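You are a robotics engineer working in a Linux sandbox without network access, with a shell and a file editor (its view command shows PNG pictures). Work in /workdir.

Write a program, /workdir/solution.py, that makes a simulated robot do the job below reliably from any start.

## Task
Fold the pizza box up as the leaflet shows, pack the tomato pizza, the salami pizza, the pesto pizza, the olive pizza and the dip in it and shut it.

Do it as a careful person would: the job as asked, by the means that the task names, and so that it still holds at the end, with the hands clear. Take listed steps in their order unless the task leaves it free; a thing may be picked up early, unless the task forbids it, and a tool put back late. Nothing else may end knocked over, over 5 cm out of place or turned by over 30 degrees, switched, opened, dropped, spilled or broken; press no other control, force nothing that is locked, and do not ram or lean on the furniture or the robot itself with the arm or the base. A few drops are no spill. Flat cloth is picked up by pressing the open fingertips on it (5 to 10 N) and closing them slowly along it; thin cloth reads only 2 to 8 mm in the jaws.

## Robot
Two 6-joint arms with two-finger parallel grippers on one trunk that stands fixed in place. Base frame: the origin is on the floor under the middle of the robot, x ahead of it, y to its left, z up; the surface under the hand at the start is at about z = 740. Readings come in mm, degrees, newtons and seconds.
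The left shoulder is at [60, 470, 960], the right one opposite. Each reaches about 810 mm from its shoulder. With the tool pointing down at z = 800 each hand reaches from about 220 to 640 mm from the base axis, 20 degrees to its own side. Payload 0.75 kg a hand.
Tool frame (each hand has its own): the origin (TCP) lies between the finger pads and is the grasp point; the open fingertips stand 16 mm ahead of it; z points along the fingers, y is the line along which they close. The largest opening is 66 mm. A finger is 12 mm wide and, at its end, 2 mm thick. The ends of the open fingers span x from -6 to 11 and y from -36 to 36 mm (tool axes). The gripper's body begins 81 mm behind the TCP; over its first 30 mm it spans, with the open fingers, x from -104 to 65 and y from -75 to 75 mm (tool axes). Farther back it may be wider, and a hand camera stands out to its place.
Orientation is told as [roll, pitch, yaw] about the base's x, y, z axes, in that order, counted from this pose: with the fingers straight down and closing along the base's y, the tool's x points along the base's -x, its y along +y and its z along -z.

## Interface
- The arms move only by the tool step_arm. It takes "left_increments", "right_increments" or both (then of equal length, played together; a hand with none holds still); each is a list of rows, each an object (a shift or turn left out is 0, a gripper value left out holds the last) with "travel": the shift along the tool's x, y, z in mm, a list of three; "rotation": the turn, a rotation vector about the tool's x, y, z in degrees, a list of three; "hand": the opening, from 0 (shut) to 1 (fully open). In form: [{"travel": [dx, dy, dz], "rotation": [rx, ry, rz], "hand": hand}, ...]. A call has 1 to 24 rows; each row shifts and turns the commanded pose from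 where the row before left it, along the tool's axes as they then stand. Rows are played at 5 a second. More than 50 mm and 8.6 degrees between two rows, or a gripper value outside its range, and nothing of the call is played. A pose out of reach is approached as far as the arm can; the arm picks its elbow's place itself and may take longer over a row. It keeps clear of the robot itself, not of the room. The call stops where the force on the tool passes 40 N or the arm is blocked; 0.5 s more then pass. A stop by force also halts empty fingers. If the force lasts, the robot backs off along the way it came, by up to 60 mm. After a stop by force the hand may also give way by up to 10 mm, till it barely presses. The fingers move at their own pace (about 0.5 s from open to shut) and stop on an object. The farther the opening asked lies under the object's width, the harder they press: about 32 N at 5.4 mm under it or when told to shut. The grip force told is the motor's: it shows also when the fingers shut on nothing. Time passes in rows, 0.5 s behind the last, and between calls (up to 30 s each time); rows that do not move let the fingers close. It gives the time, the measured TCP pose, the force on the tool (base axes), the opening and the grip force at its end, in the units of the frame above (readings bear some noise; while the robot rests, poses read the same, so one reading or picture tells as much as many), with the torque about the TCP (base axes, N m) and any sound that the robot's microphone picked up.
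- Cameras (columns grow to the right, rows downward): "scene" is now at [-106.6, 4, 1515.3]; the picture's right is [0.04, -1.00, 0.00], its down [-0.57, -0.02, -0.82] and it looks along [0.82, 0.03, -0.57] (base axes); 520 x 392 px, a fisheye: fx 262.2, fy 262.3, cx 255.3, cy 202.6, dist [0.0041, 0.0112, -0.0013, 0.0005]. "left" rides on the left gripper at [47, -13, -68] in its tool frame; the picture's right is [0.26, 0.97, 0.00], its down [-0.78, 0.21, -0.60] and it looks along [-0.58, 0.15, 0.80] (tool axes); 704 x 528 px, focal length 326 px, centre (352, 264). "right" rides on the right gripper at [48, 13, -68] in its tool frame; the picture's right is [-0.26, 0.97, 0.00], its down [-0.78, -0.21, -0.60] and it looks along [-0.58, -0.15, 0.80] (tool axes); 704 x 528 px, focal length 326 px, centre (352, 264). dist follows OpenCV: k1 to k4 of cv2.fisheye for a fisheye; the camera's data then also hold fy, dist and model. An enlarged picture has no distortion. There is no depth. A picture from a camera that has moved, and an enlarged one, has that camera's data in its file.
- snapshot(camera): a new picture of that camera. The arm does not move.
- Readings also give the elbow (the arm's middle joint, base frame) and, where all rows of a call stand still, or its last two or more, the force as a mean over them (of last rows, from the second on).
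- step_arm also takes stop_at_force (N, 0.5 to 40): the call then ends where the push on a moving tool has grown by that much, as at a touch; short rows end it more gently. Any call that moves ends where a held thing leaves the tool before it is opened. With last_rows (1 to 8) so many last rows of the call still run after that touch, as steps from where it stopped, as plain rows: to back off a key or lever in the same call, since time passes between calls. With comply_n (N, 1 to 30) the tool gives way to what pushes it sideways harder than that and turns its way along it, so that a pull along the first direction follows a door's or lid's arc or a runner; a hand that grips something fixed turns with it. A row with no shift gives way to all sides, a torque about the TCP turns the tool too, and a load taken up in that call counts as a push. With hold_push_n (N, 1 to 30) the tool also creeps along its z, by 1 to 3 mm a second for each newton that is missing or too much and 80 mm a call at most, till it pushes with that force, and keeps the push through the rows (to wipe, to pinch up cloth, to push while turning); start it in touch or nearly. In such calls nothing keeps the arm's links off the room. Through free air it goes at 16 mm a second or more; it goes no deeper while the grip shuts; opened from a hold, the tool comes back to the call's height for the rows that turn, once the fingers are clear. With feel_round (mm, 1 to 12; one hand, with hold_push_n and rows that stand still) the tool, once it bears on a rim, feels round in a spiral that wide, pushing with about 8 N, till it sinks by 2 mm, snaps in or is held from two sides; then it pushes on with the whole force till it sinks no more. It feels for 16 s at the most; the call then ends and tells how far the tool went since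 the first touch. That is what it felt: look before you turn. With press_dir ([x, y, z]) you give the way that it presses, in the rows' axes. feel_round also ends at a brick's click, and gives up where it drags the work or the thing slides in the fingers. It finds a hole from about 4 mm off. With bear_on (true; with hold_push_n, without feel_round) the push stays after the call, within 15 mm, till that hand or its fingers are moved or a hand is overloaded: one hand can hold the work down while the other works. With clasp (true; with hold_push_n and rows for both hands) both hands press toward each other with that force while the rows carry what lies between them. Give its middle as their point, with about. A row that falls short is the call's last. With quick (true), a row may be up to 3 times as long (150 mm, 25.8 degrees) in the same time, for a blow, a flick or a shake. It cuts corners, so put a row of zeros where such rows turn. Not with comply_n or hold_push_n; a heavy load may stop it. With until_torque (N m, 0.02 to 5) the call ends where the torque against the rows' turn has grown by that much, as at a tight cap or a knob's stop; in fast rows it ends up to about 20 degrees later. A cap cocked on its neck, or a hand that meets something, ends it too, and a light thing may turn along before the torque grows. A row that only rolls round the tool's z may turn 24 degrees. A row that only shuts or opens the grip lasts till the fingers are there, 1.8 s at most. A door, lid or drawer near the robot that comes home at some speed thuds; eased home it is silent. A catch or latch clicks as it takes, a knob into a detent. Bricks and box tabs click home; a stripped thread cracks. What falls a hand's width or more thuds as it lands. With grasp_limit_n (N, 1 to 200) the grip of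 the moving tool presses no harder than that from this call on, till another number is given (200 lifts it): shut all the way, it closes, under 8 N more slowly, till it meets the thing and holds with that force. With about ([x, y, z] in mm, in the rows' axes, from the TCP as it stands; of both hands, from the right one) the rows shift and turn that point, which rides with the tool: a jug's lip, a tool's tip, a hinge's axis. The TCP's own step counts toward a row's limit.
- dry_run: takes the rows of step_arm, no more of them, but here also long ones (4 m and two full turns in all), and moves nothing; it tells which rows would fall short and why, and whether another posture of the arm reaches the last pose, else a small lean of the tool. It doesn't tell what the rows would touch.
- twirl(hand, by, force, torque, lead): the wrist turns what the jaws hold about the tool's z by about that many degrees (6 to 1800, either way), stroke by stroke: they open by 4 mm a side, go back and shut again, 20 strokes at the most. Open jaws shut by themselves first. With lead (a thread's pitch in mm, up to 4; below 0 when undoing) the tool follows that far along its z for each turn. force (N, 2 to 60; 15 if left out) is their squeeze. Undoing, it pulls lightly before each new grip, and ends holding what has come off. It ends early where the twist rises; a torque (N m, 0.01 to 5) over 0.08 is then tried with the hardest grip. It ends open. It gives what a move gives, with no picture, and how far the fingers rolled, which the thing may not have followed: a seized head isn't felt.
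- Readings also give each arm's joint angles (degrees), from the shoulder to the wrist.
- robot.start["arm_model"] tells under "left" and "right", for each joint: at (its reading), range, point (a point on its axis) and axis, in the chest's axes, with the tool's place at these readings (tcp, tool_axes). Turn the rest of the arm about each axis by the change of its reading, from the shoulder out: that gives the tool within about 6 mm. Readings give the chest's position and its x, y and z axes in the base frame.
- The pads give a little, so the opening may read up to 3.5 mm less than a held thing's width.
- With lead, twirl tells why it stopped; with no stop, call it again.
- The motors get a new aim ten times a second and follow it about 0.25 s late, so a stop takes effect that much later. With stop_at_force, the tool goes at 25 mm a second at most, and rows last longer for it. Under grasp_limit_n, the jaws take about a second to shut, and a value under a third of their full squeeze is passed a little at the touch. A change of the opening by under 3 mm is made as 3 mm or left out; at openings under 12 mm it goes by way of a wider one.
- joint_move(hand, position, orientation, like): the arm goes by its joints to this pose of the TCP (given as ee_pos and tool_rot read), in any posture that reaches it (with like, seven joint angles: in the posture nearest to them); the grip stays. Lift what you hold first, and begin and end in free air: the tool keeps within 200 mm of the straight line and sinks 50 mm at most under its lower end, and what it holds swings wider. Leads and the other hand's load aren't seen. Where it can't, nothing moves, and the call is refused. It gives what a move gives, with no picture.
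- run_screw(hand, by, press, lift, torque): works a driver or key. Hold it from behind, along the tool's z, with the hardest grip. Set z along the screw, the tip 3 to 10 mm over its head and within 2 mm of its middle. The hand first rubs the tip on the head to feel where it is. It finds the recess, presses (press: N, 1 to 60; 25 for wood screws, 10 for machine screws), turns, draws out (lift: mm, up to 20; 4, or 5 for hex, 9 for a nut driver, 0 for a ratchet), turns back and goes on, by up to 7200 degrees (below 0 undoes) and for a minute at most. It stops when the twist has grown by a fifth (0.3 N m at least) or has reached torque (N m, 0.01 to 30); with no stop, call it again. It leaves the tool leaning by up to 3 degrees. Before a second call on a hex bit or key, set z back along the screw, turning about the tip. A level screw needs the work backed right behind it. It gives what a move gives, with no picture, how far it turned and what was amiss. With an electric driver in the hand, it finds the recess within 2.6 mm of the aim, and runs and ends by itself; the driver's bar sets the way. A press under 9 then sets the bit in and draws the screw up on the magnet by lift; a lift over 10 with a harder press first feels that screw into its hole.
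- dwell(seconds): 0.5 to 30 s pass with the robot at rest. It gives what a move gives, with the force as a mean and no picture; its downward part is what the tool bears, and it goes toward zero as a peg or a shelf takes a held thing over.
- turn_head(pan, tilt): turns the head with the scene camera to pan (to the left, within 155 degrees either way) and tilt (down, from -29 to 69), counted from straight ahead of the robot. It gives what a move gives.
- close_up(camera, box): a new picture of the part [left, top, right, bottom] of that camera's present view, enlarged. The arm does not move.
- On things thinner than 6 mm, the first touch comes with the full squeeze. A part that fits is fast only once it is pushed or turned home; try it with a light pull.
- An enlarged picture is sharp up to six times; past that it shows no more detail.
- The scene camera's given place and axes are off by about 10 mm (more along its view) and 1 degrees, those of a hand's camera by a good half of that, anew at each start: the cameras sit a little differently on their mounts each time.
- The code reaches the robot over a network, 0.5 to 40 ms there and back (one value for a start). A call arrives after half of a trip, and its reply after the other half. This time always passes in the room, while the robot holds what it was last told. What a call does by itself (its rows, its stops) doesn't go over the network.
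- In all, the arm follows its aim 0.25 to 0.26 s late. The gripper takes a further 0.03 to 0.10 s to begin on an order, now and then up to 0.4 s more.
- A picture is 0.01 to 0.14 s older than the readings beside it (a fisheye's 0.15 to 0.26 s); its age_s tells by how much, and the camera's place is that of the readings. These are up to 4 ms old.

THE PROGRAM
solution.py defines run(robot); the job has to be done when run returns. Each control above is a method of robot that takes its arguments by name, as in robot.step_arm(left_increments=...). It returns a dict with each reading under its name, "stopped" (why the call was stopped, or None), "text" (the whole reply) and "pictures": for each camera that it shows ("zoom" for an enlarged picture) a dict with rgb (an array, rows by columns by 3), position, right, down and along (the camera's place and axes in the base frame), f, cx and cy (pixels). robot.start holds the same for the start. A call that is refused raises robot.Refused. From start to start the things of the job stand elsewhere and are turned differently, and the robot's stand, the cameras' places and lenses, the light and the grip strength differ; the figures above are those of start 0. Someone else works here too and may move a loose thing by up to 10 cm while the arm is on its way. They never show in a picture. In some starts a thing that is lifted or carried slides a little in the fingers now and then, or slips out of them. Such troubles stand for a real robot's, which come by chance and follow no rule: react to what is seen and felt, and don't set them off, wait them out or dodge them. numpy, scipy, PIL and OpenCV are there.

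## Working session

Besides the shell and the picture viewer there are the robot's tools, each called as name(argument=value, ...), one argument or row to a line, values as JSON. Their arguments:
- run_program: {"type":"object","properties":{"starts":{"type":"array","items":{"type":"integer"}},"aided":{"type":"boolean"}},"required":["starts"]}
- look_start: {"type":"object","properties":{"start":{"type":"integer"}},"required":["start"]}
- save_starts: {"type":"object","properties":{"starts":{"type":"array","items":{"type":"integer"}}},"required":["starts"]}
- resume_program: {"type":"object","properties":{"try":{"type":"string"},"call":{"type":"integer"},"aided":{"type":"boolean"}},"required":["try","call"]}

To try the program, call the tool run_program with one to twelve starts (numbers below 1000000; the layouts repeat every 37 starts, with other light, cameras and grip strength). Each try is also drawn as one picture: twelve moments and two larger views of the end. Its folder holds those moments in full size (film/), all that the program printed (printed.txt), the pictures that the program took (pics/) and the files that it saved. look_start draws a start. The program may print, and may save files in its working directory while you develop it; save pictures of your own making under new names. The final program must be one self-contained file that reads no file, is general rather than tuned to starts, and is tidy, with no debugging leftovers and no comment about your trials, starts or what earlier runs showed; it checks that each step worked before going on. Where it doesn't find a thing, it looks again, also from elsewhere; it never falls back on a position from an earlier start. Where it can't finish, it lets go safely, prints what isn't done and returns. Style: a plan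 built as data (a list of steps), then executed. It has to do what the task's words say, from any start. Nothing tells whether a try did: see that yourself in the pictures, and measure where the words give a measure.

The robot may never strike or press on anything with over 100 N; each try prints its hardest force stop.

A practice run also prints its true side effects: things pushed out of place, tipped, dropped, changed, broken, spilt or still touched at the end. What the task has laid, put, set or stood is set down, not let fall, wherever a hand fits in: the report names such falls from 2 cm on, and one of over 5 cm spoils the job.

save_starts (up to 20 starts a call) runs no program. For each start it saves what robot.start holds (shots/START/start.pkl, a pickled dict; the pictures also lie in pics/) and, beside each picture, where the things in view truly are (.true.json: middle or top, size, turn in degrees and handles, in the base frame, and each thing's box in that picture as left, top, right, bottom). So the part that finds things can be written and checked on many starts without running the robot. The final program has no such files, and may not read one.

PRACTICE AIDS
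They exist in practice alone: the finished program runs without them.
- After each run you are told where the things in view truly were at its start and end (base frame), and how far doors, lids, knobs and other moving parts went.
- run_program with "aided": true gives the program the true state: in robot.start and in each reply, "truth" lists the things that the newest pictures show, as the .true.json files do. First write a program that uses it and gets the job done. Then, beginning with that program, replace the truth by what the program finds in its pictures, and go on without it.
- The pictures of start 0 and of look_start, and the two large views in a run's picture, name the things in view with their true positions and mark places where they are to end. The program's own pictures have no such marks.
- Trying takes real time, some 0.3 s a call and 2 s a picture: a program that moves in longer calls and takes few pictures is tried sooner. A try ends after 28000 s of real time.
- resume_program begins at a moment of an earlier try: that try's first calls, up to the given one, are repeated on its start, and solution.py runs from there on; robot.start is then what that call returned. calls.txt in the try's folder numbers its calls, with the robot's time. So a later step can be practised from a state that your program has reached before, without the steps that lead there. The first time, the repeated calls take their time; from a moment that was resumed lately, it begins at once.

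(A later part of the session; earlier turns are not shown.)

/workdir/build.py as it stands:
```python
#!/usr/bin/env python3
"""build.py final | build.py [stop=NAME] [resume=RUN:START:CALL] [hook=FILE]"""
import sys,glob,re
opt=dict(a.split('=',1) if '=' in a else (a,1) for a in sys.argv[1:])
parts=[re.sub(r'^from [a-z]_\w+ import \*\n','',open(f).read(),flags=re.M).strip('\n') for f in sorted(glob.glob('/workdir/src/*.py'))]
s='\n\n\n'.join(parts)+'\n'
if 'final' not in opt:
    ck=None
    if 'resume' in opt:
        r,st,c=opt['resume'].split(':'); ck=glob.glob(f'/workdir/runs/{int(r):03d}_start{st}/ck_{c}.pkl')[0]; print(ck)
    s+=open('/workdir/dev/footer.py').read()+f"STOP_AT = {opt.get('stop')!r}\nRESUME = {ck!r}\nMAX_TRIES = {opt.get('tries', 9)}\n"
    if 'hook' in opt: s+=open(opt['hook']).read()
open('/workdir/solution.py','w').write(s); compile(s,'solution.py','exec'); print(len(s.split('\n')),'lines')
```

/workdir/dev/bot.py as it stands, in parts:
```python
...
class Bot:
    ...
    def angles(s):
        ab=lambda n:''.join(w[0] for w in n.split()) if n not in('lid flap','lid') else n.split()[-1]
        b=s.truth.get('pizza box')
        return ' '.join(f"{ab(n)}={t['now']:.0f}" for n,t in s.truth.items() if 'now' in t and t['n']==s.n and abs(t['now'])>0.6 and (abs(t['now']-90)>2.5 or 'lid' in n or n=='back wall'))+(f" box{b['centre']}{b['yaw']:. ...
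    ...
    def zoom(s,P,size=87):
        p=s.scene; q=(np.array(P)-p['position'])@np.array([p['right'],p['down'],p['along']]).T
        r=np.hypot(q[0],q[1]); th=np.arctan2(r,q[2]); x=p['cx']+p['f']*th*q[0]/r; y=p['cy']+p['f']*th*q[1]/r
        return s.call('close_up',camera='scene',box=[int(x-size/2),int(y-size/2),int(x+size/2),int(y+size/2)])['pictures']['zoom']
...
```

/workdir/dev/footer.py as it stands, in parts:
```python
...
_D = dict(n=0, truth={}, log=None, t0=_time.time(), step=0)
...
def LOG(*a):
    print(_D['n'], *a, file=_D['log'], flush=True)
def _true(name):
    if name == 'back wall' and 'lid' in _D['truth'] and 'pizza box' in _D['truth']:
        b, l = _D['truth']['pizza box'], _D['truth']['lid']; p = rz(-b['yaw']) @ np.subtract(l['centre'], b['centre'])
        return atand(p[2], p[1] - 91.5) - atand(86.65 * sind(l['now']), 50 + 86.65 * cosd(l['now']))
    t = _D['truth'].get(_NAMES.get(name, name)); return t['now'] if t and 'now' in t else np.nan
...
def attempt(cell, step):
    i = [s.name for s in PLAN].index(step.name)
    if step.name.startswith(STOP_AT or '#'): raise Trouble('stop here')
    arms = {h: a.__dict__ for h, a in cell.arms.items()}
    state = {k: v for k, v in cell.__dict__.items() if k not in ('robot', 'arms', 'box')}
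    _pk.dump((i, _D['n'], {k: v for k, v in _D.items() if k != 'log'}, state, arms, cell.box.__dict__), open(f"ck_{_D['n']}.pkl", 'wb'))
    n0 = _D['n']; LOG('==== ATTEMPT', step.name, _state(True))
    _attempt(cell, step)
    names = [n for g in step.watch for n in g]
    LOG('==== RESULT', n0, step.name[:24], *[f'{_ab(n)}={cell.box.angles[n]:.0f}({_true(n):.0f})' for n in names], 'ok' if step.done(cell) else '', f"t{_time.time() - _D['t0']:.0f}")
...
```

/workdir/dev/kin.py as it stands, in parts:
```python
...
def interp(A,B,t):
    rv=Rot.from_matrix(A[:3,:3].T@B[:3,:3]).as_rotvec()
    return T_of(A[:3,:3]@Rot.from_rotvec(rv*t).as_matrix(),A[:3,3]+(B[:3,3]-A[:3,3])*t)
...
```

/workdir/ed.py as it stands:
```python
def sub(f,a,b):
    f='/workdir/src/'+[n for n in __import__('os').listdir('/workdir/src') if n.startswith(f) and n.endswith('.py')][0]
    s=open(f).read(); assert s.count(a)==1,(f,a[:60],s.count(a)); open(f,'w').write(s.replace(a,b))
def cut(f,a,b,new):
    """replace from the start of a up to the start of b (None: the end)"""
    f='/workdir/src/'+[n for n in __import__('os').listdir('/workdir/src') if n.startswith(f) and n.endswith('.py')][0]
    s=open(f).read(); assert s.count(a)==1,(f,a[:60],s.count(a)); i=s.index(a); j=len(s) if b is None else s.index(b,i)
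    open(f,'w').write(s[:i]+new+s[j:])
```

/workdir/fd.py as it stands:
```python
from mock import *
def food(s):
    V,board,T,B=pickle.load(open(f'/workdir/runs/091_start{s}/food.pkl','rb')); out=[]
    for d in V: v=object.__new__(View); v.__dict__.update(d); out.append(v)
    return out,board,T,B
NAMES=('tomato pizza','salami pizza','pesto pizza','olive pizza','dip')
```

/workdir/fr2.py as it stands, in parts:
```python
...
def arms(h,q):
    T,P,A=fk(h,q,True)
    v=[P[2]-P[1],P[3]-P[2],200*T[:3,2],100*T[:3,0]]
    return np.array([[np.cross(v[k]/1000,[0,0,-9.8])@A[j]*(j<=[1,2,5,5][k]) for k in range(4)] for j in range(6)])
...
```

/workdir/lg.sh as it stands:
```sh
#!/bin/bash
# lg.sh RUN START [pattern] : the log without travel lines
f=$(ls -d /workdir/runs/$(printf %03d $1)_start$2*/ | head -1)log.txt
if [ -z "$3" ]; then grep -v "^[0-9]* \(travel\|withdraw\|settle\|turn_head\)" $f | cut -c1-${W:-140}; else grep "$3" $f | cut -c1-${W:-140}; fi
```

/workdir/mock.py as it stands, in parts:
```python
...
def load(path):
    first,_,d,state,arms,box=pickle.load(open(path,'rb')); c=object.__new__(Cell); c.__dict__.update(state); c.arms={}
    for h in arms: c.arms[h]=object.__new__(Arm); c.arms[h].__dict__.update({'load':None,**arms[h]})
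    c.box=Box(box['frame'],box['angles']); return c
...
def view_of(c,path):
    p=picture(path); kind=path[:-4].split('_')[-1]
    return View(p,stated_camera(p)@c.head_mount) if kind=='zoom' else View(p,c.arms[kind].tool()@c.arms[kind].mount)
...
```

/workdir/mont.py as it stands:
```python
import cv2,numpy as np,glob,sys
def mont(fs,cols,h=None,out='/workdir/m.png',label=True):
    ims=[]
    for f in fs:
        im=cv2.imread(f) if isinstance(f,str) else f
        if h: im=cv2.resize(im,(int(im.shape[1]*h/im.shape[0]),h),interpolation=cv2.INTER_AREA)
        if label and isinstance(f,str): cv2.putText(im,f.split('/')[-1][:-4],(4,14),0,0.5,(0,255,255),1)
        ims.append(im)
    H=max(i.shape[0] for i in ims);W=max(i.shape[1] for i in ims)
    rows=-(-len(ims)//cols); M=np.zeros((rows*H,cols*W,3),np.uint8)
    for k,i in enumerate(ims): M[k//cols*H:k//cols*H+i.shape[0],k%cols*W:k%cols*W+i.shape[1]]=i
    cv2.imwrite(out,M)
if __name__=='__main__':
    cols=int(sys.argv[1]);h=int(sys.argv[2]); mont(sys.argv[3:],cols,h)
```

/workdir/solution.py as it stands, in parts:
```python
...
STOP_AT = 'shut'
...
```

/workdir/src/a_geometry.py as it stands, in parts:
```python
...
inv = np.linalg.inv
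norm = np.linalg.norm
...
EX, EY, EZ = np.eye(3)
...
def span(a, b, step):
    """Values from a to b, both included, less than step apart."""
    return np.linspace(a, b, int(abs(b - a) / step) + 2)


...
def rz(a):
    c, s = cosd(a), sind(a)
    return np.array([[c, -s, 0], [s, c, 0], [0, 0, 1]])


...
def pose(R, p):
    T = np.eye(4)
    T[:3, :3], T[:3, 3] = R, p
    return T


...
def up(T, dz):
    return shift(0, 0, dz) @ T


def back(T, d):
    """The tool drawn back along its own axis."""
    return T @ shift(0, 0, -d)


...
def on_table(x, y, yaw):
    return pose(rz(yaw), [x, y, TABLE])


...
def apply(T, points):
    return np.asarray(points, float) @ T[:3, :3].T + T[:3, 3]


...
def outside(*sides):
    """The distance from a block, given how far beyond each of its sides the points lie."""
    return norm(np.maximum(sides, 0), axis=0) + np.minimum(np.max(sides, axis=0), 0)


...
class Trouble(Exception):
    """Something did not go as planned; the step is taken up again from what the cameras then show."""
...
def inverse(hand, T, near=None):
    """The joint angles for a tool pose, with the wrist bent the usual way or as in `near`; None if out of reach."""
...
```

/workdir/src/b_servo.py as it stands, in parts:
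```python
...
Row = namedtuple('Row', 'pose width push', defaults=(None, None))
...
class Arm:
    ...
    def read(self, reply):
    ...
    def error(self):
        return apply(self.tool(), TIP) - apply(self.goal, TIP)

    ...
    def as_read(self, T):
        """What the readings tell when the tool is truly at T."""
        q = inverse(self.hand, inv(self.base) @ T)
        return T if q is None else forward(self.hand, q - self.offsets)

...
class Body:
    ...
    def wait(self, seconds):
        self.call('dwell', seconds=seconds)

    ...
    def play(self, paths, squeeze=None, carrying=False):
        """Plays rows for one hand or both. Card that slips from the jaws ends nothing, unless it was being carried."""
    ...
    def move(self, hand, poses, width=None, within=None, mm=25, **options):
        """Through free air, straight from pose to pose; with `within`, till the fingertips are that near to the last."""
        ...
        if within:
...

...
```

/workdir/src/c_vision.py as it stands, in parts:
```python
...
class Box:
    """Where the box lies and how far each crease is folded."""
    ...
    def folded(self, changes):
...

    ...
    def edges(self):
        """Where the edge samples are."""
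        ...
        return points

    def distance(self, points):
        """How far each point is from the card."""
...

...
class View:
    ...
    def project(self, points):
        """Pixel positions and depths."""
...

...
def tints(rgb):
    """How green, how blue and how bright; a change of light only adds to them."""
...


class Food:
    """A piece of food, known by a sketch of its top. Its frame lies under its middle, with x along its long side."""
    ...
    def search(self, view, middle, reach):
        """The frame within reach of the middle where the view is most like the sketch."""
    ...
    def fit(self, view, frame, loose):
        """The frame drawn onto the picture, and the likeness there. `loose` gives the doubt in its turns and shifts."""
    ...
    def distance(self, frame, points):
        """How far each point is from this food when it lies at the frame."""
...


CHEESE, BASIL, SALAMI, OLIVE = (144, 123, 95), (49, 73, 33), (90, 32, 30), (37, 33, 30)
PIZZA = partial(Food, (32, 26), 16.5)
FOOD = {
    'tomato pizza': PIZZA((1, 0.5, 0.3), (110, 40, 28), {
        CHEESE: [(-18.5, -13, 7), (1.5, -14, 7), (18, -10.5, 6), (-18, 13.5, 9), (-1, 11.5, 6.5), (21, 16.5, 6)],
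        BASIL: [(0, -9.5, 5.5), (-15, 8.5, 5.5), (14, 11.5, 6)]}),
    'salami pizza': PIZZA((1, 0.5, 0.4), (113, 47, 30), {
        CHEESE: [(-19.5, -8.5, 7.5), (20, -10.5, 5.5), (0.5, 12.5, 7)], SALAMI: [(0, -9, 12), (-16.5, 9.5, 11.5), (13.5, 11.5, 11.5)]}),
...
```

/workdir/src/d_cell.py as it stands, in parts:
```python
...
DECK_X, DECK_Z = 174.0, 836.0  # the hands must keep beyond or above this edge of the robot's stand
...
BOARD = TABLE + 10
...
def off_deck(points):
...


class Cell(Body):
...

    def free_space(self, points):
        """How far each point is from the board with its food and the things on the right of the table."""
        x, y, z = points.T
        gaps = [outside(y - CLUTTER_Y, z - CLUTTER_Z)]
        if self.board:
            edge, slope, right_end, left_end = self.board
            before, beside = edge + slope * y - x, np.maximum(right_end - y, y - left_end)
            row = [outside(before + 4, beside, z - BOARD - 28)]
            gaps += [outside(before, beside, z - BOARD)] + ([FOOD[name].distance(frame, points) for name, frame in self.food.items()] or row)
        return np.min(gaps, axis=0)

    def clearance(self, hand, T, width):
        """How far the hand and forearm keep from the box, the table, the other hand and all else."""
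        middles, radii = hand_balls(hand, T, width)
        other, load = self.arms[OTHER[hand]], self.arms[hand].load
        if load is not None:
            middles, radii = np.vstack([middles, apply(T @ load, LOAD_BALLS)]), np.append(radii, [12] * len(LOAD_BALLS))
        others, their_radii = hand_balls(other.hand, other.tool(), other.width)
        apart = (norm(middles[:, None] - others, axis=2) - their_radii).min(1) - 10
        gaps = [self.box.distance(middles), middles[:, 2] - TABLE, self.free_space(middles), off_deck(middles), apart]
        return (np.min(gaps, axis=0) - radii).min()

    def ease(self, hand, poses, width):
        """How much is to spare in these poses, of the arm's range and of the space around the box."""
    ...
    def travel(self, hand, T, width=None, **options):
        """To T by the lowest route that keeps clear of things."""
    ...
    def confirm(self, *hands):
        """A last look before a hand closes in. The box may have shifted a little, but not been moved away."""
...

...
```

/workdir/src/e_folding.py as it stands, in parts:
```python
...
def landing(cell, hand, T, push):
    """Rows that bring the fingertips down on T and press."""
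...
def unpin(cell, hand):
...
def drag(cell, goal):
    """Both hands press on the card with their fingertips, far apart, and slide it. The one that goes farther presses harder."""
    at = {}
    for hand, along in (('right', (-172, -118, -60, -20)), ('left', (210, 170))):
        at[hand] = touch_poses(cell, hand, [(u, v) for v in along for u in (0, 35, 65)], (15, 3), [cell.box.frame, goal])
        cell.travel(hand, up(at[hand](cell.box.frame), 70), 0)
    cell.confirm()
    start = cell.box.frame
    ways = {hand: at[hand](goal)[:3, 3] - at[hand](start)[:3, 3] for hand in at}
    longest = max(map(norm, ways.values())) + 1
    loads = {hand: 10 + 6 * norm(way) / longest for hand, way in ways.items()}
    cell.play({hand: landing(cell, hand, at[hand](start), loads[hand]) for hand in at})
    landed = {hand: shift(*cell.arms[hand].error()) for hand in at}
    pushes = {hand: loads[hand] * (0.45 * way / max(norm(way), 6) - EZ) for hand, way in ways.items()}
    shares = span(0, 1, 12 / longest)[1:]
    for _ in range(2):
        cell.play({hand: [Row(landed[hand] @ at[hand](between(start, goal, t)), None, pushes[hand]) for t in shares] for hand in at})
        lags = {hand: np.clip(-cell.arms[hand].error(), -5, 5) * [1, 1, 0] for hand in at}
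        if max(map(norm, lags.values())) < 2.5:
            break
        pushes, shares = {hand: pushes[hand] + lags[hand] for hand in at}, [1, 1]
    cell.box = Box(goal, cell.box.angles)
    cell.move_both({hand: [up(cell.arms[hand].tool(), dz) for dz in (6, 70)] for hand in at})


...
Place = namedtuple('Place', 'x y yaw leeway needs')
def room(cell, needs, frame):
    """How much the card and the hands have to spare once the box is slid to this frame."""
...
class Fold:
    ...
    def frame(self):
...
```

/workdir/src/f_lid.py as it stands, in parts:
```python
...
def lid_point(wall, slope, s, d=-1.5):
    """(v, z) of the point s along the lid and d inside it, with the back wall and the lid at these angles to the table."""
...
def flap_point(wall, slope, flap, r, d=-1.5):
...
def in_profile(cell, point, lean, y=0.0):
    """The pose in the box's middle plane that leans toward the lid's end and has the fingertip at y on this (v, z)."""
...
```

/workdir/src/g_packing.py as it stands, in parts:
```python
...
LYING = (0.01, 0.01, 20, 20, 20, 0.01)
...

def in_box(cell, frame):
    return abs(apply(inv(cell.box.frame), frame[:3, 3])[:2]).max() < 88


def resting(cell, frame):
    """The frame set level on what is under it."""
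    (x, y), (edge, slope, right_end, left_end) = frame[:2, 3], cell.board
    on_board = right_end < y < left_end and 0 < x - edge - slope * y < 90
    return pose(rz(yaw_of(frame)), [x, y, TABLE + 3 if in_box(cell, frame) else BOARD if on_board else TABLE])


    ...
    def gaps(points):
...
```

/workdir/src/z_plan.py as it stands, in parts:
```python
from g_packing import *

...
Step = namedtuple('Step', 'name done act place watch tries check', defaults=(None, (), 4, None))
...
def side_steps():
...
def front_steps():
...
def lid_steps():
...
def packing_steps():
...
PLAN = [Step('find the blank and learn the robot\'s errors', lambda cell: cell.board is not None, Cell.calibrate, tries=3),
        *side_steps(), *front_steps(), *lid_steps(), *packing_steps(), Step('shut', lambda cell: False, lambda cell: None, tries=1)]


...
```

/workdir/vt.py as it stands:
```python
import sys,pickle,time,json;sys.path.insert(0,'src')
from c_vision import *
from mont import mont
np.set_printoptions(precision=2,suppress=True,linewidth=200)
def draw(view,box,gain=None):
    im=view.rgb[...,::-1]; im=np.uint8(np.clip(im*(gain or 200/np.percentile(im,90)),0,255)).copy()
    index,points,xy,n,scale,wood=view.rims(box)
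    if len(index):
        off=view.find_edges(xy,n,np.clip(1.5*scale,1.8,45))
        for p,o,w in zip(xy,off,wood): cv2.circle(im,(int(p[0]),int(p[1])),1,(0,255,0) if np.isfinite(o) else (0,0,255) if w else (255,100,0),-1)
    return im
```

View /workdir/runs/064_start0/film.png

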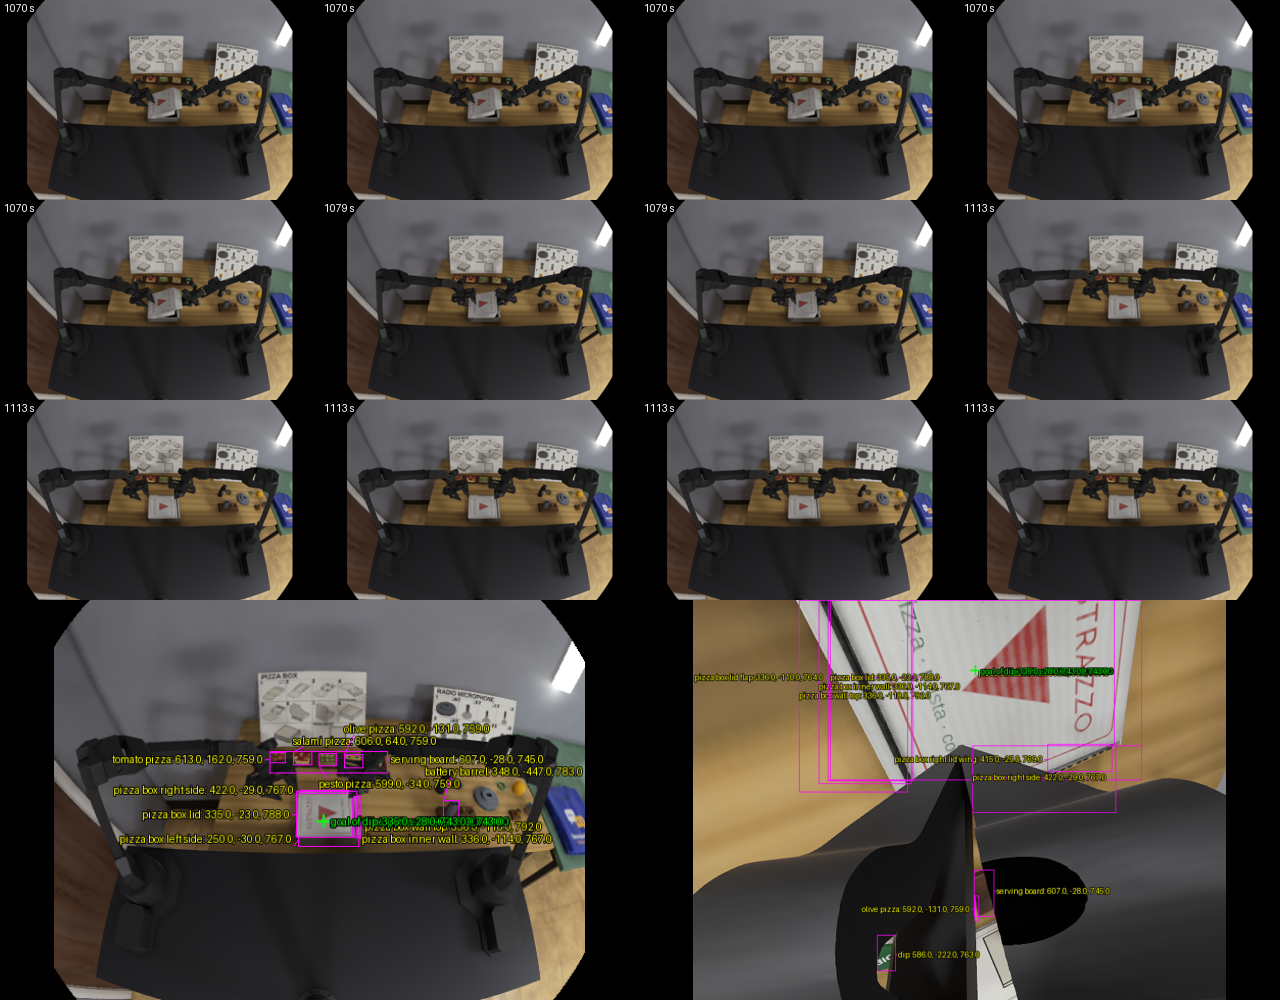

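```bash
cd /workdir; cat > src/h_shutting.py <<'EOF'
from g_packing import *


# ---------------------------------------------------------------------------- shutting

ASTRIDE = 54  # the opening that spans the lid's crease
AJAR = 155  # the lid's slope while the flap is turned in


def slope_of_lid(cell):
    return cell.box.angles['back wall'] + cell.box.angles['lid']


def is_shut(cell):
    return slope_of_lid(cell) > 177


def behind_lid(cell, slope, d=-1):
    """The left hand with a fingertip on the outside of the lid. Once that leans over the box, the other backs the back wall."""
    slopes = [40, 60, 88, 112, 140, 155, 180]
    s, lean = np.interp(slope, slopes, [160, 130, 100, 45, 45, 45, 45]), np.interp(slope, slopes, [75, 68, 58, 51, 51, 38, 19])
    return in_profile(cell, lid_point(min(slope - cell.box.angles['lid'], 90), slope, s, d), lean, -ASTRIDE / 2)


def flap_edge(flap):
    """Where the right fingertips are when the flap's edge rides on them."""
    return flap_point(90, AJAR, flap, 41.5) + [2, -14]


def shoehorn(cell, point):
    return in_profile(cell, point, -32, 1.5)


def on_front_wall(cell):
    return in_profile(cell, (-89, 53), -45)


def on_lid(cell, dz):
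    return in_profile(cell, (-62, 53 + dz), -20)


def shutting_needs(cell):
    return [('left', [behind_lid(cell, slope) for slope in span(slope_of_lid(cell), 171, 20)], ASTRIDE),
            ('right', [on_front_wall(cell), shoehorn(cell, flap_edge(45)), on_lid(cell, 0)], 0)]


def swing_lid(cell):
    """The right hand holds the front wall down while the left brings the lid over, its wings inside the side walls."""
    slope = slope_of_lid(cell)
    cell.travel('right', up(on_front_wall(cell), 50), 0)
    cell.travel('left', back(behind_lid(cell, slope, -12), 50), ASTRIDE)
    cell.confirm()
    cell.play({'right': landing(cell, 'right', on_front_wall(cell), 12)})
    cell.move('left', [behind_lid(cell, slope, -12)], within=1.5)
    for part in np.array_split(span(slope, AJAR, 3), 6):
        cell.move('left', [behind_lid(cell, slope) for slope in part], mm=12)
    cell.box = cell.box.folded({'back wall': 90, 'lid': AJAR - 90})


def tuck_flap(cell):
    """The right fingers turn the flap in and guide it past the front wall like a shoehorn, as the left hand lowers the lid."""
    along, flap, inside = cell.box.frame[:3, 1], cell.box.angles['flap'], np.array([-77, 57])
    cell.move('right', [up(on_front_wall(cell), 6), in_profile(cell, (-125, 65), -40), shoehorn(cell, flap_edge(flap) - [12, 0])], within=1.5)
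    for part in np.array_split(span(flap, 100, 5), 2):
        pushes = [min((angle - flap) / 10, 3) * along for angle in part]
        cell.play({'right': [Row(shoehorn(cell, flap_edge(angle)), None, push) for angle, push in zip(part, pushes)],
                   'left': [Row(behind_lid(cell, AJAR), None, -push) for push in pushes]})
    shares = np.linspace(0, 1, 4)[1:]
    cell.play({'right': [Row(shoehorn(cell, flap_edge(100) * (1 - t) + inside * t)) for t in shares],
               'left': [Row(behind_lid(cell, AJAR + 5 * t)) for t in shares]})
    for slope in (164, 168, 171):
        cell.play({'left': [Row(behind_lid(cell, slope - ahead), None, -3 * along - down * EZ) for ahead, down in ((2, 5), (0, 10))]})
    cell.move('right', [shoehorn(cell, (-95, 60))], mm=6)
    cell.move('right', [in_profile(cell, (-100, 110), -30), on_lid(cell, 45)])


def shut(cell):
    """Swings the lid over, tucks its flap in unless that is done, and presses it home."""
    if slope_of_lid(cell) < 165:
        swing_lid(cell)
        tuck_flap(cell)
    else:
        cell.travel('right', on_lid(cell, 45), 0)
    cell.play({'right': [Row(on_lid(cell, dz), None, -3 * EZ) for dz in span(45, 0, 5)] + [Row(on_lid(cell, 0), None, -8 * EZ)]})
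    cell.box = cell.box.folded({'back wall': 89, 'lid': 92, 'flap': 87})
    cell.wait(5)
    cell.move('left', [back(cell.arms['left'].goal, 80)])
    unpin(cell, 'right')
EOF
python3 - <<'EOF'
from ed import *
sub('z',"from g_packing import *","from h_shutting import *")
sub('z',"""        *side_steps(), *front_steps(), *lid_steps(), *packing_steps(), Step('shut', lambda cell: False, lambda cell: None, tries=1)]""",
"""        *side_steps(), *front_steps(), *lid_steps(), *packing_steps(),
        Step('shut the box', is_shut, shut, Place(338, -35, 4, 30, shutting_needs), [{'back wall': (25, 95), 'lid': (-5, 100)}, {'flap': (20, 100)}])]""")
s=open('dev/footer.py').read()
s=s.replace("    if step.name.startswith(STOP_AT or '#'): raise Trouble('stop here')\n","")
s=s.replace("    n0 = _D['n']; LOG('==== ATTEMPT'","    if step.name.startswith(STOP_AT or '#'): raise Trouble('stop here')\n    n0 = _D['n']; LOG('==== ATTEMPT'")
open('dev/footer.py','w').write(s)
EOF
cat > t30.py <<'EOF'
from mock import *
c=load('runs/096_start2/ck_843.pkl'); print(c.box.angles, c.board)
for h,P,w in shutting_needs(c):
    print(h,[round(c.ease(h,[T],w)) for T in P], round(c.ease(h,P,w)))
for yaw in (-8,-4,0,4,8,12):
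  for x in (300,320,338,358):
    print(yaw,x,[round(room(c,shutting_needs(c),on_table(x,y,yaw))) for y in (-65,-35,-5)],end=' | ')
  print()
EOF
python3 t30.py; ./build.py resume=96:2:843 tries=1
```

```text
{'floor': 0.0, 'front wall': np.float64(90.21105142505192), 'wall top': np.float64(88.2716100707374), 'inner wall': np.float64(103.06482695998224), 'back wall': np.float64(35.96121526521665), 'lid': np.float64(-1.7103391340873495), 'flap': np.float64(47.26246061732278), 'far side': np.float64(89.06313056632943), 'far front ear': np.float64(89.98099527181877), 'far back ear': np.float64(88.76918691711252), 'far wing': np.float64(102.42898114609255), 'near side': np.float64(89.07036597070258), 'near front ear': np.float64(90.69663844924811), 'near back ear': np.float64(88.69754796581304), 'near wing': np.float64(97.42207988120828)} (np.float64(496.5945175488145), np.float64(0.0036189853377998227), np.float64(-233.665), np.float64(228.66500000000002))
left [34, 36, 39, 28, 23, 22, 14, 19] 14
right [30, 29, 29] 29
-8 300 [-7, -3, 13] | -8 320 [-14, -18, -16] | -8 338 [-6, -3, -6] | -8 358 [-6, -3, -2] | 
-4 300 [13, 18, 17] | -4 320 [-14, -16, -18] | -4 338 [-4, -1, -4] | -4 358 [-3, 0, -6] | 
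0 300 [13, 15, 16] | 0 320 [-13, -13, -13] | 0 338 [-5, -2, -9] | 0 358 [-5, -2, -9] | 
4 300 [10, 11, 13] | 4 320 [-11, -9, -15] | 4 338 [-4, 0, -13] | 4 358 [-3, 0, -12] | 
8 300 [-3, -3, -3] | 8 320 [-11, -8, -16] | 8 338 [-6, 5, -17] | 8 358 [-6, 2, -14] | 
12 300 [-20, -20, -20] | 12 320 [-11, -8, -15] | 12 338 [-5, 3, -17] | 12 358 [-4, 6, -14] | 
/workdir/runs/096_start2/ck_843.pkl
2246 lines
```

```bash
cd /workdir; cat > t30.py <<'EOF'
from mock import *
c=load('runs/096_start2/ck_843.pkl')
for fr in (c.box.frame,on_table(338,-35,4),on_table(320,-35,4)):
    m=fr@inv(c.box.frame); card=apply(m,c.box.edges()); print('card',c.free_space(card[card[:,0]>400]).min(initial=99), card[:,0].min()-DECK_X-10)
    for h,P,w in shutting_needs(c):
        print(h,[round(c.ease(h,[m@T],w)) for T in P])
        if h=='left':
            for T in P: print('   ',inverse(h,c.arms[h].as_read(m@T)))
EOF
python3 t30.py
```

```text
card 6.3769632052565015 53.72373018590858
left [34, 36, 39, 28, 23, 22, 14, 19]
    [  4.41  30.35 141.83  97.67  73.71 -81.05]
    [ 18.48  19.21 139.88 105.19  62.97 -67.54]
    [ 31.19  16.5  132.3  106.94  48.54 -55.22]
    [ 39.49  20.51 123.59 104.13  37.58 -45.88]
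    [ 42.14  27.03 119.85 103.95  32.69 -45.73]
    [ 43.53  29.37 117.5  105.38  31.92 -46.06]
    [ 46.72  29.37 111.62  79.03  24.28 -17.75]
    [ 50.83  31.36 101.28  30.16  29.2   32.64]
right [30, 29, 29]
card 0.8008948894199428 53.432273176519345
left [35, 37, 38, 27, 22, 22, 14, 20]
    [  5.55  30.42 141.43  98.23  73.57 -80.72]
    [ 19.45  19.44 139.33 105.51  62.71 -67.25]
    [ 31.98  16.85 131.63 106.98  48.28 -54.88]
    [ 40.17  20.91 122.84 103.88  37.38 -45.36]
    [ 42.78  27.4  119.07 103.49  32.5  -45.03]
    [ 44.16  29.73 116.71 104.87  31.73 -45.31]
    [ 47.32  29.78 110.77  78.16  24.29 -16.7 ]
    [ 51.38  31.84 100.36  29.73  29.56  33.18]
right [29, 29, 28]
card -7.980459436298133 35.432273176519345
left [31, 33, 38, 27, 22, 21, 13, 18]
    [  6.    29.88 145.    99.55  73.94 -83.85]
    [ 20.84  18.01 142.85 107.91  62.81 -69.67]
    [ 33.89  15.15 134.89 110.21  47.81 -57.29]
    [ 42.21  19.31 125.91 107.81  36.6  -48.23]
    [ 44.82  26.01 122.08 108.13  31.83 -48.51]
    [ 46.19  28.39 119.69 109.64  31.12 -48.93]
    [ 49.31  28.36 113.71  82.57  22.77 -19.84]
    [ 53.3   30.34 103.28  30.01  27.63  34.33]
right [28, 27, 26]
```

```bash
cd /workdir; python3 - <<'EOF'
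from ed import *
import re
sub('d','''    def free_space(self, points):
        """How far each point is from the board with its food and the things on the right of the table."""''','''    def in_box(self, frame):
        return abs(apply(inv(self.box.frame), frame[:3, 3])[:2]).max() < 88

    def slid_to(self, goal):
        """Notes that the box has been slid, and what is in it."""
        move = goal @ inv(self.box.frame)
        self.food = {name: move @ frame if self.in_box(frame) else frame for name, frame in self.food.items()}
        self.box = Box(goal, self.box.angles)

    def free_space(self, points, food=None):
        """How far each point is from the things on the right of the table, the board, and the food as given or anywhere on it."""''')
sub('d','''            row = [outside(before + 4, beside, z - BOARD - 28)]
            gaps += [outside(before, beside, z - BOARD)] + ([FOOD[name].distance(frame, points) for name, frame in self.food.items()] or row)
''','''            gaps.append(outside(before, beside, z - BOARD))
            gaps += [FOOD[name].distance(frame, points) for name, frame in food.items()] if food else [outside(before + 4, beside, z - BOARD - 28)]
''')
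sub('d',"self.free_space(middles), off_deck(middles), apart]","self.free_space(middles, self.food), off_deck(middles), apart]")
sub('e',"""    cell.box = Box(goal, cell.box.angles)
    cell.move_both""","""    cell.slid_to(goal)
    cell.move_both""")
sub('e',"""    cell.box = Box(goal, cell.box.angles)
    cell.play""","""    cell.slid_to(goal)
    cell.play""")
cut('g',"def in_box(cell, frame):","def resting","")
s=open('src/g_packing.py').read(); s=s.replace("in_box(cell, frame)","cell.in_box(frame)"); open('src/g_packing.py','w').write(s)
EOF
grep -n "in_box" src/* hook*.py t2[5-9].py | cut -c1-150; ./build.py resume=96:2:843 tries=1
```

```text
src/d_cell.py:53:    def in_box(self, frame):
src/d_cell.py:59:        self.food = {name: move @ frame if self.in_box(frame) else frame for name, frame in self.food.items()}
src/g_packing.py:14:    return pose(rz(yaw_of(frame)), [x, y, TABLE + 3 if cell.in_box(frame) else BOARD if on_board else TABLE])
src/g_packing.py:43:    cell.food = {name: frame for name, frame in cell.food.items() if not cell.in_box(frame)}
src/g_packing.py:135:    food, options, inside = FOOD[name], [], cell.in_box(frame)
hook_lean.py:4:    if name.startswith('olive') and not in_box(cell, frame):
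/workdir/runs/096_start2/ck_843.pkl
2251 lines
```

resume_program(
  try="096_start2",
  call=843,
  aided=true,
)

```text
start 2: the program ran to its end; ended at 1502 s after 56 calls; force stops 0; side effects: none; picture: runs/097_start2/film.png
truly, at the start (base frame, mm): pizza box middle [271.0, 4.0, 741.0], turned 1.0 degrees; tomato pizza middle [528.0, 186.0, 759.0], turned -87.0 degrees; pizza box inside top [271.0, 5.0, 743.0], turned 1.0 degrees; salami pizza middle [528.0, 88.0, 759.0], turned -92.0 degrees; pesto pizza middle [527.0, -10.0, 759.0], turned -88.0 degrees; olive pizza middle [527.0, -108.0, 759.0], turned -93.0 degrees; dip middle [527.0, -199.0, 763.0], turned -90.0 degrees; pizza box wall top middle [273.0, -141.0, 741.0], turned to -0.0 degrees (shut 90.0, open 0.0); pizza box front wall middle [273.0, -113.0, 741.0], turned to -0.0 degrees (shut 90.0, open 0.0); pizza box right front ear middle [384.0, -112.0, 741.0], turned to -0.0 degrees (shut 90.0, open 0.0); pizza box inner wall middle [274.0, -169.0, 741.0], turned to 0.0 degrees (shut 90.0, open 0.0); pizza box right side middle [382.0, 6.0, 741.0], turned to 0.0 degrees (shut 90.0, open 0.0); pizza box back wall middle [268.0, 120.0, 741.0], turned to -0.0 degrees (shut 90.0, open 0.0); pizza box right back ear middle [380.0, 122.0, 741.0], turned to 0.0 degrees (shut 90.0, open 0.0); pizza box right lid wing middle [368.0, 237.0, 741.0], turned to 0.0 degrees (shut 90.0, open 0.0); pizza box lid middle [266.0, 232.0, 741.0], turned to 0.0 degrees (shut 90.0, open 0.0)
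truly, at the end (base frame, mm): pizza box middle [338.0, -33.0, 741.0], turned 5.0 degrees; battery barrel middle [298.0, -397.0, 783.0], turned -90.0 degrees; microphone handle middle [418.0, -407.0, 792.0], turned -90.0 degrees; cell holder middle [298.0, -437.0, 753.0], turned -90.0 degrees; pizza box wall top middle [345.0, -122.0, 792.0], turned to 81.6 degrees (shut 90.0, open 0.0); pizza box front wall middle [345.0, -125.0, 767.0], turned to 89.5 degrees (shut 90.0, open 0.0); pizza box left front ear middle [288.0, -126.0, 767.0], turned to 89.6 degrees (shut 90.0, open 0.0); pizza box inner wall middle [345.0, -118.0, 768.0], turned to 97.5 degrees (shut 90.0, open 0.0); pizza box lid flap middle [344.0, -113.0, 764.0], turned to 85.3 degrees (shut 90.0, open 0.0); six-sided ring middle [448.0, -492.0, 744.0], turned -90.0 degrees; pizza box lid middle [337.0, -26.0, 788.0], turned to 94.5 degrees (shut 90.0, open 0.0); pizza box left side middle [251.0, -41.0, 767.0], turned to 89.6 degrees (shut 90.0, open 0.0); pizza box left lid wing middle [258.0, -36.0, 769.0], turned to 96.4 degrees (shut 90.0, open 0.0); pizza box right lid wing middle [416.0, -22.0, 769.0], turned to 100.4 degrees (shut 90.0, open 0.0); pizza box right side middle [424.0, -26.0, 767.0], turned to 89.6 degrees (shut 90.0, open 0.0); microphone dock middle [378.0, -607.0, 755.0], turned -90.0 degrees
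truly, parts that move: pizza box wall top turns from 90 (shut) to 0 (open) degrees: -0 at the start, -0 to 81.7 on the way, 81.6 at the end; pizza box front wall turns from 90 (shut) to 0 (open) degrees: -0 at the start, -0 to 90.5 on the way, 89.5 at the end; pizza box right front ear turns from 90 (shut) to 0 (open) degrees: -0 at the start, -0 to 90.8 on the way, 89.6 at the end; pizza box inner wall turns from 90 (shut) to 0 (open) degrees: 0 at the start, 0 to 97.5 on the way, 97.5 at the end; pizza box right side turns from 90 (shut) to 0 (open) degrees: 0 at the start, 0 to 89.6 on the way, 89.6 at the end; pizza box back wall turns from 90 (shut) to 0 (open) degrees: -0 at the start, -0 to 90.5 on the way, 87.7 at the end; pizza box right back ear turns from 90 (shut) to 0 (open) degrees: 0 at the start, 0 to 90.1 on the way, 89.6 at the end; pizza box right lid wing turns from 90 (shut) to 0 (open) degrees: 0 at the start, 0 to 102.3 on the way, 100.4 at the end
calls 899 first not done: None
```

```bash
cd /workdir; W=170 ./lg.sh 97 2 | tail -n +12
```

```text
865 ==== ATTEMPT shut the box fw=90 wt=82 iw=97 bw=35 lid=-1 flap=47 fs=89 ffe=90 fbe=88 fwg=102 ns=89 nfe=90 nbe=88 nwg=97 box338,-30,741,4,0
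868 LOOK [340.9 -29.6 740. ] 4.6 d[2.9 0.4] 0.6 m347/0 rms0.29 wt=88.1(82) iw=103.0(97)
869 swing_lid r:e[-1.4  0.7  0.5] F[-3. -2. 16.] w0.0 g18.3 fw=90 ffe=91 nfe=90 
870 swing_lid l:e[-0.7 -0.   1.3] F[-2.  0.  3.] w54.0 g0.1  
874 swing_lid l:e[-0.8  0.2  0.7] F[ 0. -0. -3.] w54.0 g0.0 bw=53 lid=1 
875 swing_lid l:e[-0.1  0.3  1.4] F[-1.  1. -2.] w53.8 g0.2 bw=71 lid=3 
876 swing_lid l:e[ 0.3 -0.4 -0.8] F[-3.  3.  1.] w53.8 g0.0 bw=90 lid=5 
877 swing_lid l:e[2.  0.4 0.7] F[-2.  5.  3.] w53.8 g0.0 lid=23 fbe=90 nbe=90 
878 swing_lid l:e[2.  0.5 1.2] F[-2.  4.  3.] w53.8 g0.1 lid=42 
879 swing_lid l:e[ 2.7 -0.3  3.4] F[-3.  4.  3.] w53.8 g0.1 lid=61 
880 tuck_flap r:e[0.4 0.8 0.7] F[ 1.  0. -3.] w0.0 g18.5 fw=90 bw=90 ffe=90 box338,-31,741,4,0 tom379,22,752,-84,0 sal291,16,752,-85,0 oli298,-80,752,-84,0 
881 tuck_flap l:e[ 2.8 -3.5  5.6] F[-0.  2. -0.] w53.8 g0.0 r:e[-1.1  0.5  0.4] F[-2. -4.  1.] w0.0 g18.4 lid=59 flap=51 box338,-34,741,4,0 tom378,20,752,-84,0 sal291,14,
882 tuck_flap l:e[ 3.2 -3.5  7.6] F[-1.  5.  3.] w53.5 g0.0 r:e[-0.1  0.2 -1.3] F[-2. -6.  0.] w0.0 g17.7 lid=56 flap=87 box339,-35,741,5,0 tom379,19,752,-84,0 sal291,13,
883 tuck_flap l:e[ 3.2 -4.   8.5] F[-3.  5.  7.] w54.3 g0.2 r:e[-0.1  0.6 -0.5] F[ 1. -2.  1.] w0.0 g18.3 lid=60 flap=93 nfe=90 sal292,13,752,-84,0 oli299,-83,752,-84,0 
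884 tuck_flap l:e[ 3.4 -3.6  8.3] F[-2.  4. 16.] w55.2 g3.2 lid=63 flap=96 
885 tuck_flap l:e[ 3.4 -4.1  7.9] F[-2.  5. 15.] w55.2 g2.8 lid=68 flap=102 
886 tuck_flap l:e[ 3.6 -4.6  8.2] F[-1.  4. 15.] w54.9 g2.3 lid=70 flap=105 
887 tuck_flap r:e[0.1 2.8 0.7] F[ 2.  3. -2.] w0.0 g18.6 bw=87 lid=89 flap=90 box338,-33,741,5,0 tom378,20,752,-84,0 sal290,14,752,-84,0 pes389,-73,752,-84,0 oli298,-81,7
888 tuck_flap r:e[ 0.2 -0.5  0.7] F[-3. -3.  1.] w0.0 g18.1 pes388,-73,752,-84,0 
889 shut r:e[-1.9 -2.1 -6.1] F[0. 1. 6.] w0.0 g18.0 flap=85 tom378,21,752,-84,0 
890 shut dip337,-30,756,-55,0 
891 shut l:e[ 0.1 -1.8 -0.4] F[ 2. -3. -1.] w54.0 g0.0 lid=94 fwg=100 
892 unpin r:e[-0.2  1.   0.4] F[ 0.  0. -2.] w0.0 g18.2  
899 LOOK [340.6 -32.4 740. ] 4.9 d[2.6 0.6] -0.1 m316/36 rms0.33 wt=88.0(82) iw=102.9(98) bw=88.0(87) lid=91.6(94) flap=55.7(85)
899 ==== RESULT 865 shut the box bw=88(87) lid=92(94) flap=56(85) ok t112
899 END fw=90 wt=82 iw=98 bw=87 lid=94 flap=85 fs=89 ffe=90 fbe=90 fwg=100 ns=89 nfe=90 nbe=90 nwg=96 box338,-33,741,5,0
```

View /workdir/runs/097_start2/film.png

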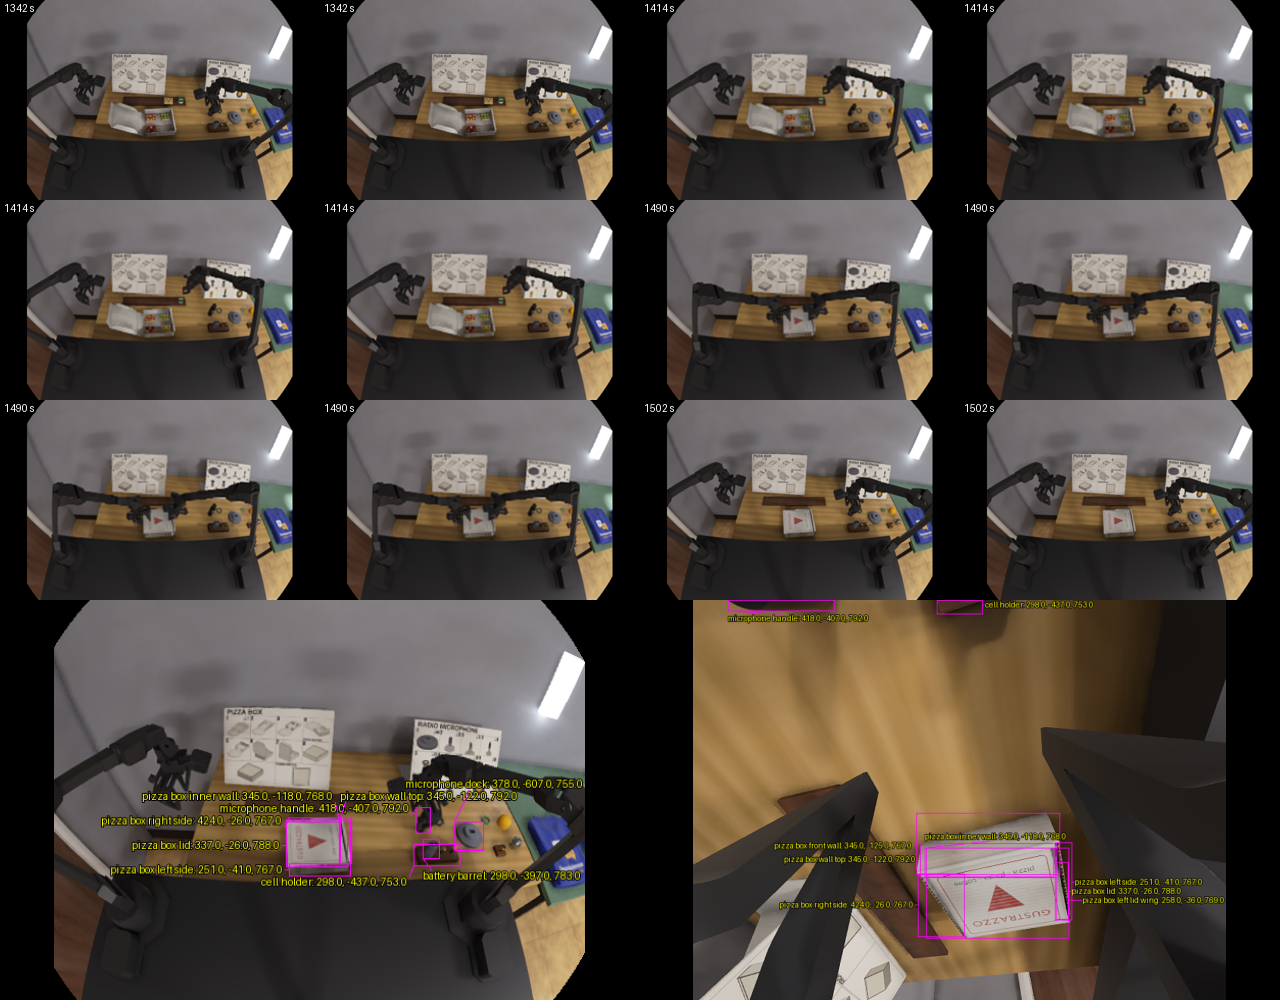

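```bash
cd /workdir; python3 - <<'EOF'
from ed import *
cut('h',"    for slope in (164, 168, 171):","    cell.move('right', [shoehorn(cell, (-95, 60))], mm=6)","""    for slope, down in ((164, 10), (168, 13), (171, 15), (171, 18), (171, 21), (171, 24)):
        cell.play({'left': [Row(behind_lid(cell, slope - less), None, -3 * along - (down - 2 * less) * EZ) for less in (2, 0)]})
        if slope - 1.2 * cell.arms['left'].error()[2] > 167:
            cell.play({'left': [Row(behind_lid(cell, 170), None, -2 * along - 5 * EZ)]})
            break
""")
EOF
sed -n 1,12p t25.py >/dev/null; cat > t31.py <<'EOF'
from fd import *
import c_vision, itertools
def make(w,cheese,hp):
    f=PIZZA(w,(146,126,74),{cheese:[(-16,-10,5.5),(17,-12,6),(-22,13,5),(20,8,4.5)],(160,120,65):[(-1,13,7)],OLIVE:[(0.5,-9,5),(-15.5,9,5),(14,12.5,5.5)]})
    return f
def pattern_all(self, rgb, step=1):
    values = tints(rgb) * self.weights
    values = np.float32(np.nan_to_num(values - np.nansum(values, axis=(0, 1)) / (np.isfinite(values).sum((0, 1)) + 1e-6)))
    return values - cv2.GaussianBlur(values, (0, 0), 10 / step)
orig=Food.pattern
data=[food(s) for s in (0,1,4,7,9,12,14,18)]
for w,ch,hp in itertools.product(((1,1,.5),(1,1,.8),(.6,.6,1)),(CHEESE,(150,128,92)),(0,1)):
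    Food.pattern=pattern_all if hp else orig
    f=make(w,ch,hp); out=[]
    for k in (0,1):
        o=[]
        for V,board,T,B in data:
            t=T['olive pizza']; F,sc=f.fit(V[k],pose(rz(t['yaw']),[t['centre'][0]+2,t['centre'][1],BOARD]),LYING); o.append(f'{sc:.2f}')
        out.append(' '.join(o))
    print(w,ch,hp,' | '.join(out))
EOF
python3 t31.py
```

```text
(1, 1, 0.5) (144, 123, 95) 0 0.57 0.66 0.66 0.61 0.61 0.62 0.53 0.61 | 0.91 0.89 0.91 0.91 0.91 0.80 0.91 0.91
(1, 1, 0.5) (144, 123, 95) 1 0.59 0.67 0.67 0.62 0.63 0.63 0.54 0.63 | 0.92 0.90 0.92 0.91 0.91 0.80 0.92 0.92
(1, 1, 0.5) (150, 128, 92) 0 0.57 0.66 0.66 0.60 0.61 0.61 0.52 0.60 | 0.92 0.90 0.92 0.91 0.92 0.80 0.92 0.92
(1, 1, 0.5) (150, 128, 92) 1 0.58 0.67 0.67 0.62 0.63 0.63 0.54 0.62 | 0.93 0.91 0.93 0.92 0.92 0.80 0.92 0.93
(1, 1, 0.8) (144, 123, 95) 0 0.75 0.80 0.80 0.77 0.77 0.70 0.72 0.76 | 0.94 0.92 0.94 0.94 0.93 0.80 0.94 0.94
(1, 1, 0.8) (144, 123, 95) 1 0.76 0.81 0.81 0.78 0.78 0.71 0.73 0.78 | 0.94 0.93 0.94 0.94 0.94 0.80 0.94 0.94
(1, 1, 0.8) (150, 128, 92) 0 0.75 0.81 0.81 0.78 0.77 0.71 0.72 0.77 | 0.95 0.93 0.94 0.94 0.94 0.81 0.94 0.94
(1, 1, 0.8) (150, 128, 92) 1 0.77 0.82 0.82 0.79 0.79 0.72 0.74 0.78 | 0.95 0.93 0.95 0.95 0.95 0.81 0.95 0.95
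(0.6, 0.6, 1) (144, 123, 95) 0 0.88 0.91 0.91 0.90 0.89 0.77 0.87 0.88 | 0.96 0.95 0.96 0.96 0.96 0.81 0.96 0.96
(0.6, 0.6, 1) (144, 123, 95) 1 0.89 0.91 0.92 0.91 0.89 0.77 0.87 0.89 | 0.96 0.95 0.96 0.96 0.96 0.81 0.96 0.96
(0.6, 0.6, 1) (150, 128, 92) 0 0.89 0.91 0.92 0.91 0.89 0.78 0.87 0.89 | 0.97 0.95 0.96 0.96 0.96 0.81 0.96 0.96
(0.6, 0.6, 1) (150, 128, 92) 1 0.89 0.91 0.92 0.91 0.90 0.78 0.88 0.89 | 0.97 0.96 0.96 0.97 0.96 0.81 0.96 0.96
```

```bash
cd /workdir; cat > t32.py <<'EOF'
from fd import *
import itertools
def make(w,cheese=CHEESE):
    return PIZZA(w,(146,126,74),{cheese:[(-16,-10,5.5),(17,-12,6),(-22,13,5),(20,8,4.5)],(160,120,65):[(-1,13,7)],OLIVE:[(0.5,-9,5),(-15.5,9,5),(14,12.5,5.5)]})
data=[food(s) for s in (0,1,4,7,9,12,14,18)]
c=load('runs/095_start2/ck_862.pkl'); fs=sorted(glob.glob('runs/095_start2/pics/*.png'),key=lambda f:int(f.split('/')[-1].split('_')[0]))[-7:][:3]
c2=load('runs/097_start2/ck_865.pkl'); f2=[f for f in sorted(glob.glob('runs/097_start2/pics/*zoom.png'),key=lambda f:int(f.split('/')[-1].split('_')[0]))]
print(f2)
for w in ((1,1,.5),(1,1,.8),(.8,.8,1),(.6,.6,1),(.3,.3,1)):
    f=make(w); o=[]
    for cc,p,xy in [(c,p,(304,-86)) for p in fs]+[(c2,p,(300,-79)) for p in f2[:3]]:
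        v=view_of(cc,p); F=f.search(v,[*cc.box.frame[:2,3],743],100); F,sc=f.fit(v,F,LYING); o.append(f'{sc:.2f}{"" if norm(F[:2,3]-xy)<8 else "X"}')
    o.append('| true')
    for V,board,T,B in data:
        e,sl,r,l=board; y=(r+l)/2; t=T['olive pizza']
        F=f.search(V[0],[e+sl*y+40,y,BOARD],260); F,sc=f.fit(V[0],F,LYING); o.append(f'{sc:.2f}{"" if norm(F[:2,3]-t["centre"][:2])<8 else "X"}')
    o.append('| false')
    for V,board,T,B in data:
        e,sl,r,l=board; y=(r+l)/2
        v=object.__new__(View); v.__dict__.update(V[1].__dict__); v.rgb=v.rgb.copy(); xy=v.project(np.array(T['olive pizza']['centre'],float))[0].astype(int)
        cv2.circle(v.rgb,tuple(map(int,xy)),42,(50,35,30),-1)
        F=f.search(v,[e+sl*y+40,y,BOARD],330); F,sc=f.fit(v,F,LYING); o.append(f'{sc:.2f}')
    print(w,*o)
EOF
python3 t32.py
```

```text
['runs/097_start2/pics/914_zoom.png', 'runs/097_start2/pics/934_zoom.png', 'runs/097_start2/pics/937_zoom.png', 'runs/097_start2/pics/940_zoom.png', 'runs/097_start2/pics/970_zoom.png']
(1, 1, 0.5) 0.82 0.78 0.68 0.82 0.81 0.82 | true 0.57 0.66 0.66 0.61 0.61 0.62 0.20X 0.61 | false 0.27 0.30 0.28 0.28 0.30 0.22 0.25 0.30
(1, 1, 0.8) 0.82 0.80 0.75 0.82 0.81 0.82 | true 0.75 0.80 0.80 0.77 0.77 0.70 0.72 0.76 | false 0.48 0.42 0.43 0.43 0.34 0.39 0.32 0.34
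(0.8, 0.8, 1) 0.82 0.81 0.79 0.82 0.81 0.82 | true 0.85 0.88 0.88 0.87 0.85 0.75 0.83 0.85 | false 0.52 0.45 0.46 0.48 0.47 0.43 0.51 0.36
(0.6, 0.6, 1) 0.82 0.81 0.80 0.82 0.81 0.82 | true 0.88 0.91 0.91 0.90 0.89 0.77 0.87 0.88 | false 0.53 0.47 0.48 0.49 0.48 0.44 0.52 0.44
(0.3, 0.3, 1) 0.82 0.81 0.81 0.82 0.81 0.82 | true 0.92 0.93 0.94 0.94 0.92 0.79 0.91 0.92 | false 0.55 0.48 0.49 0.51 0.49 0.44 0.54 0.46
```

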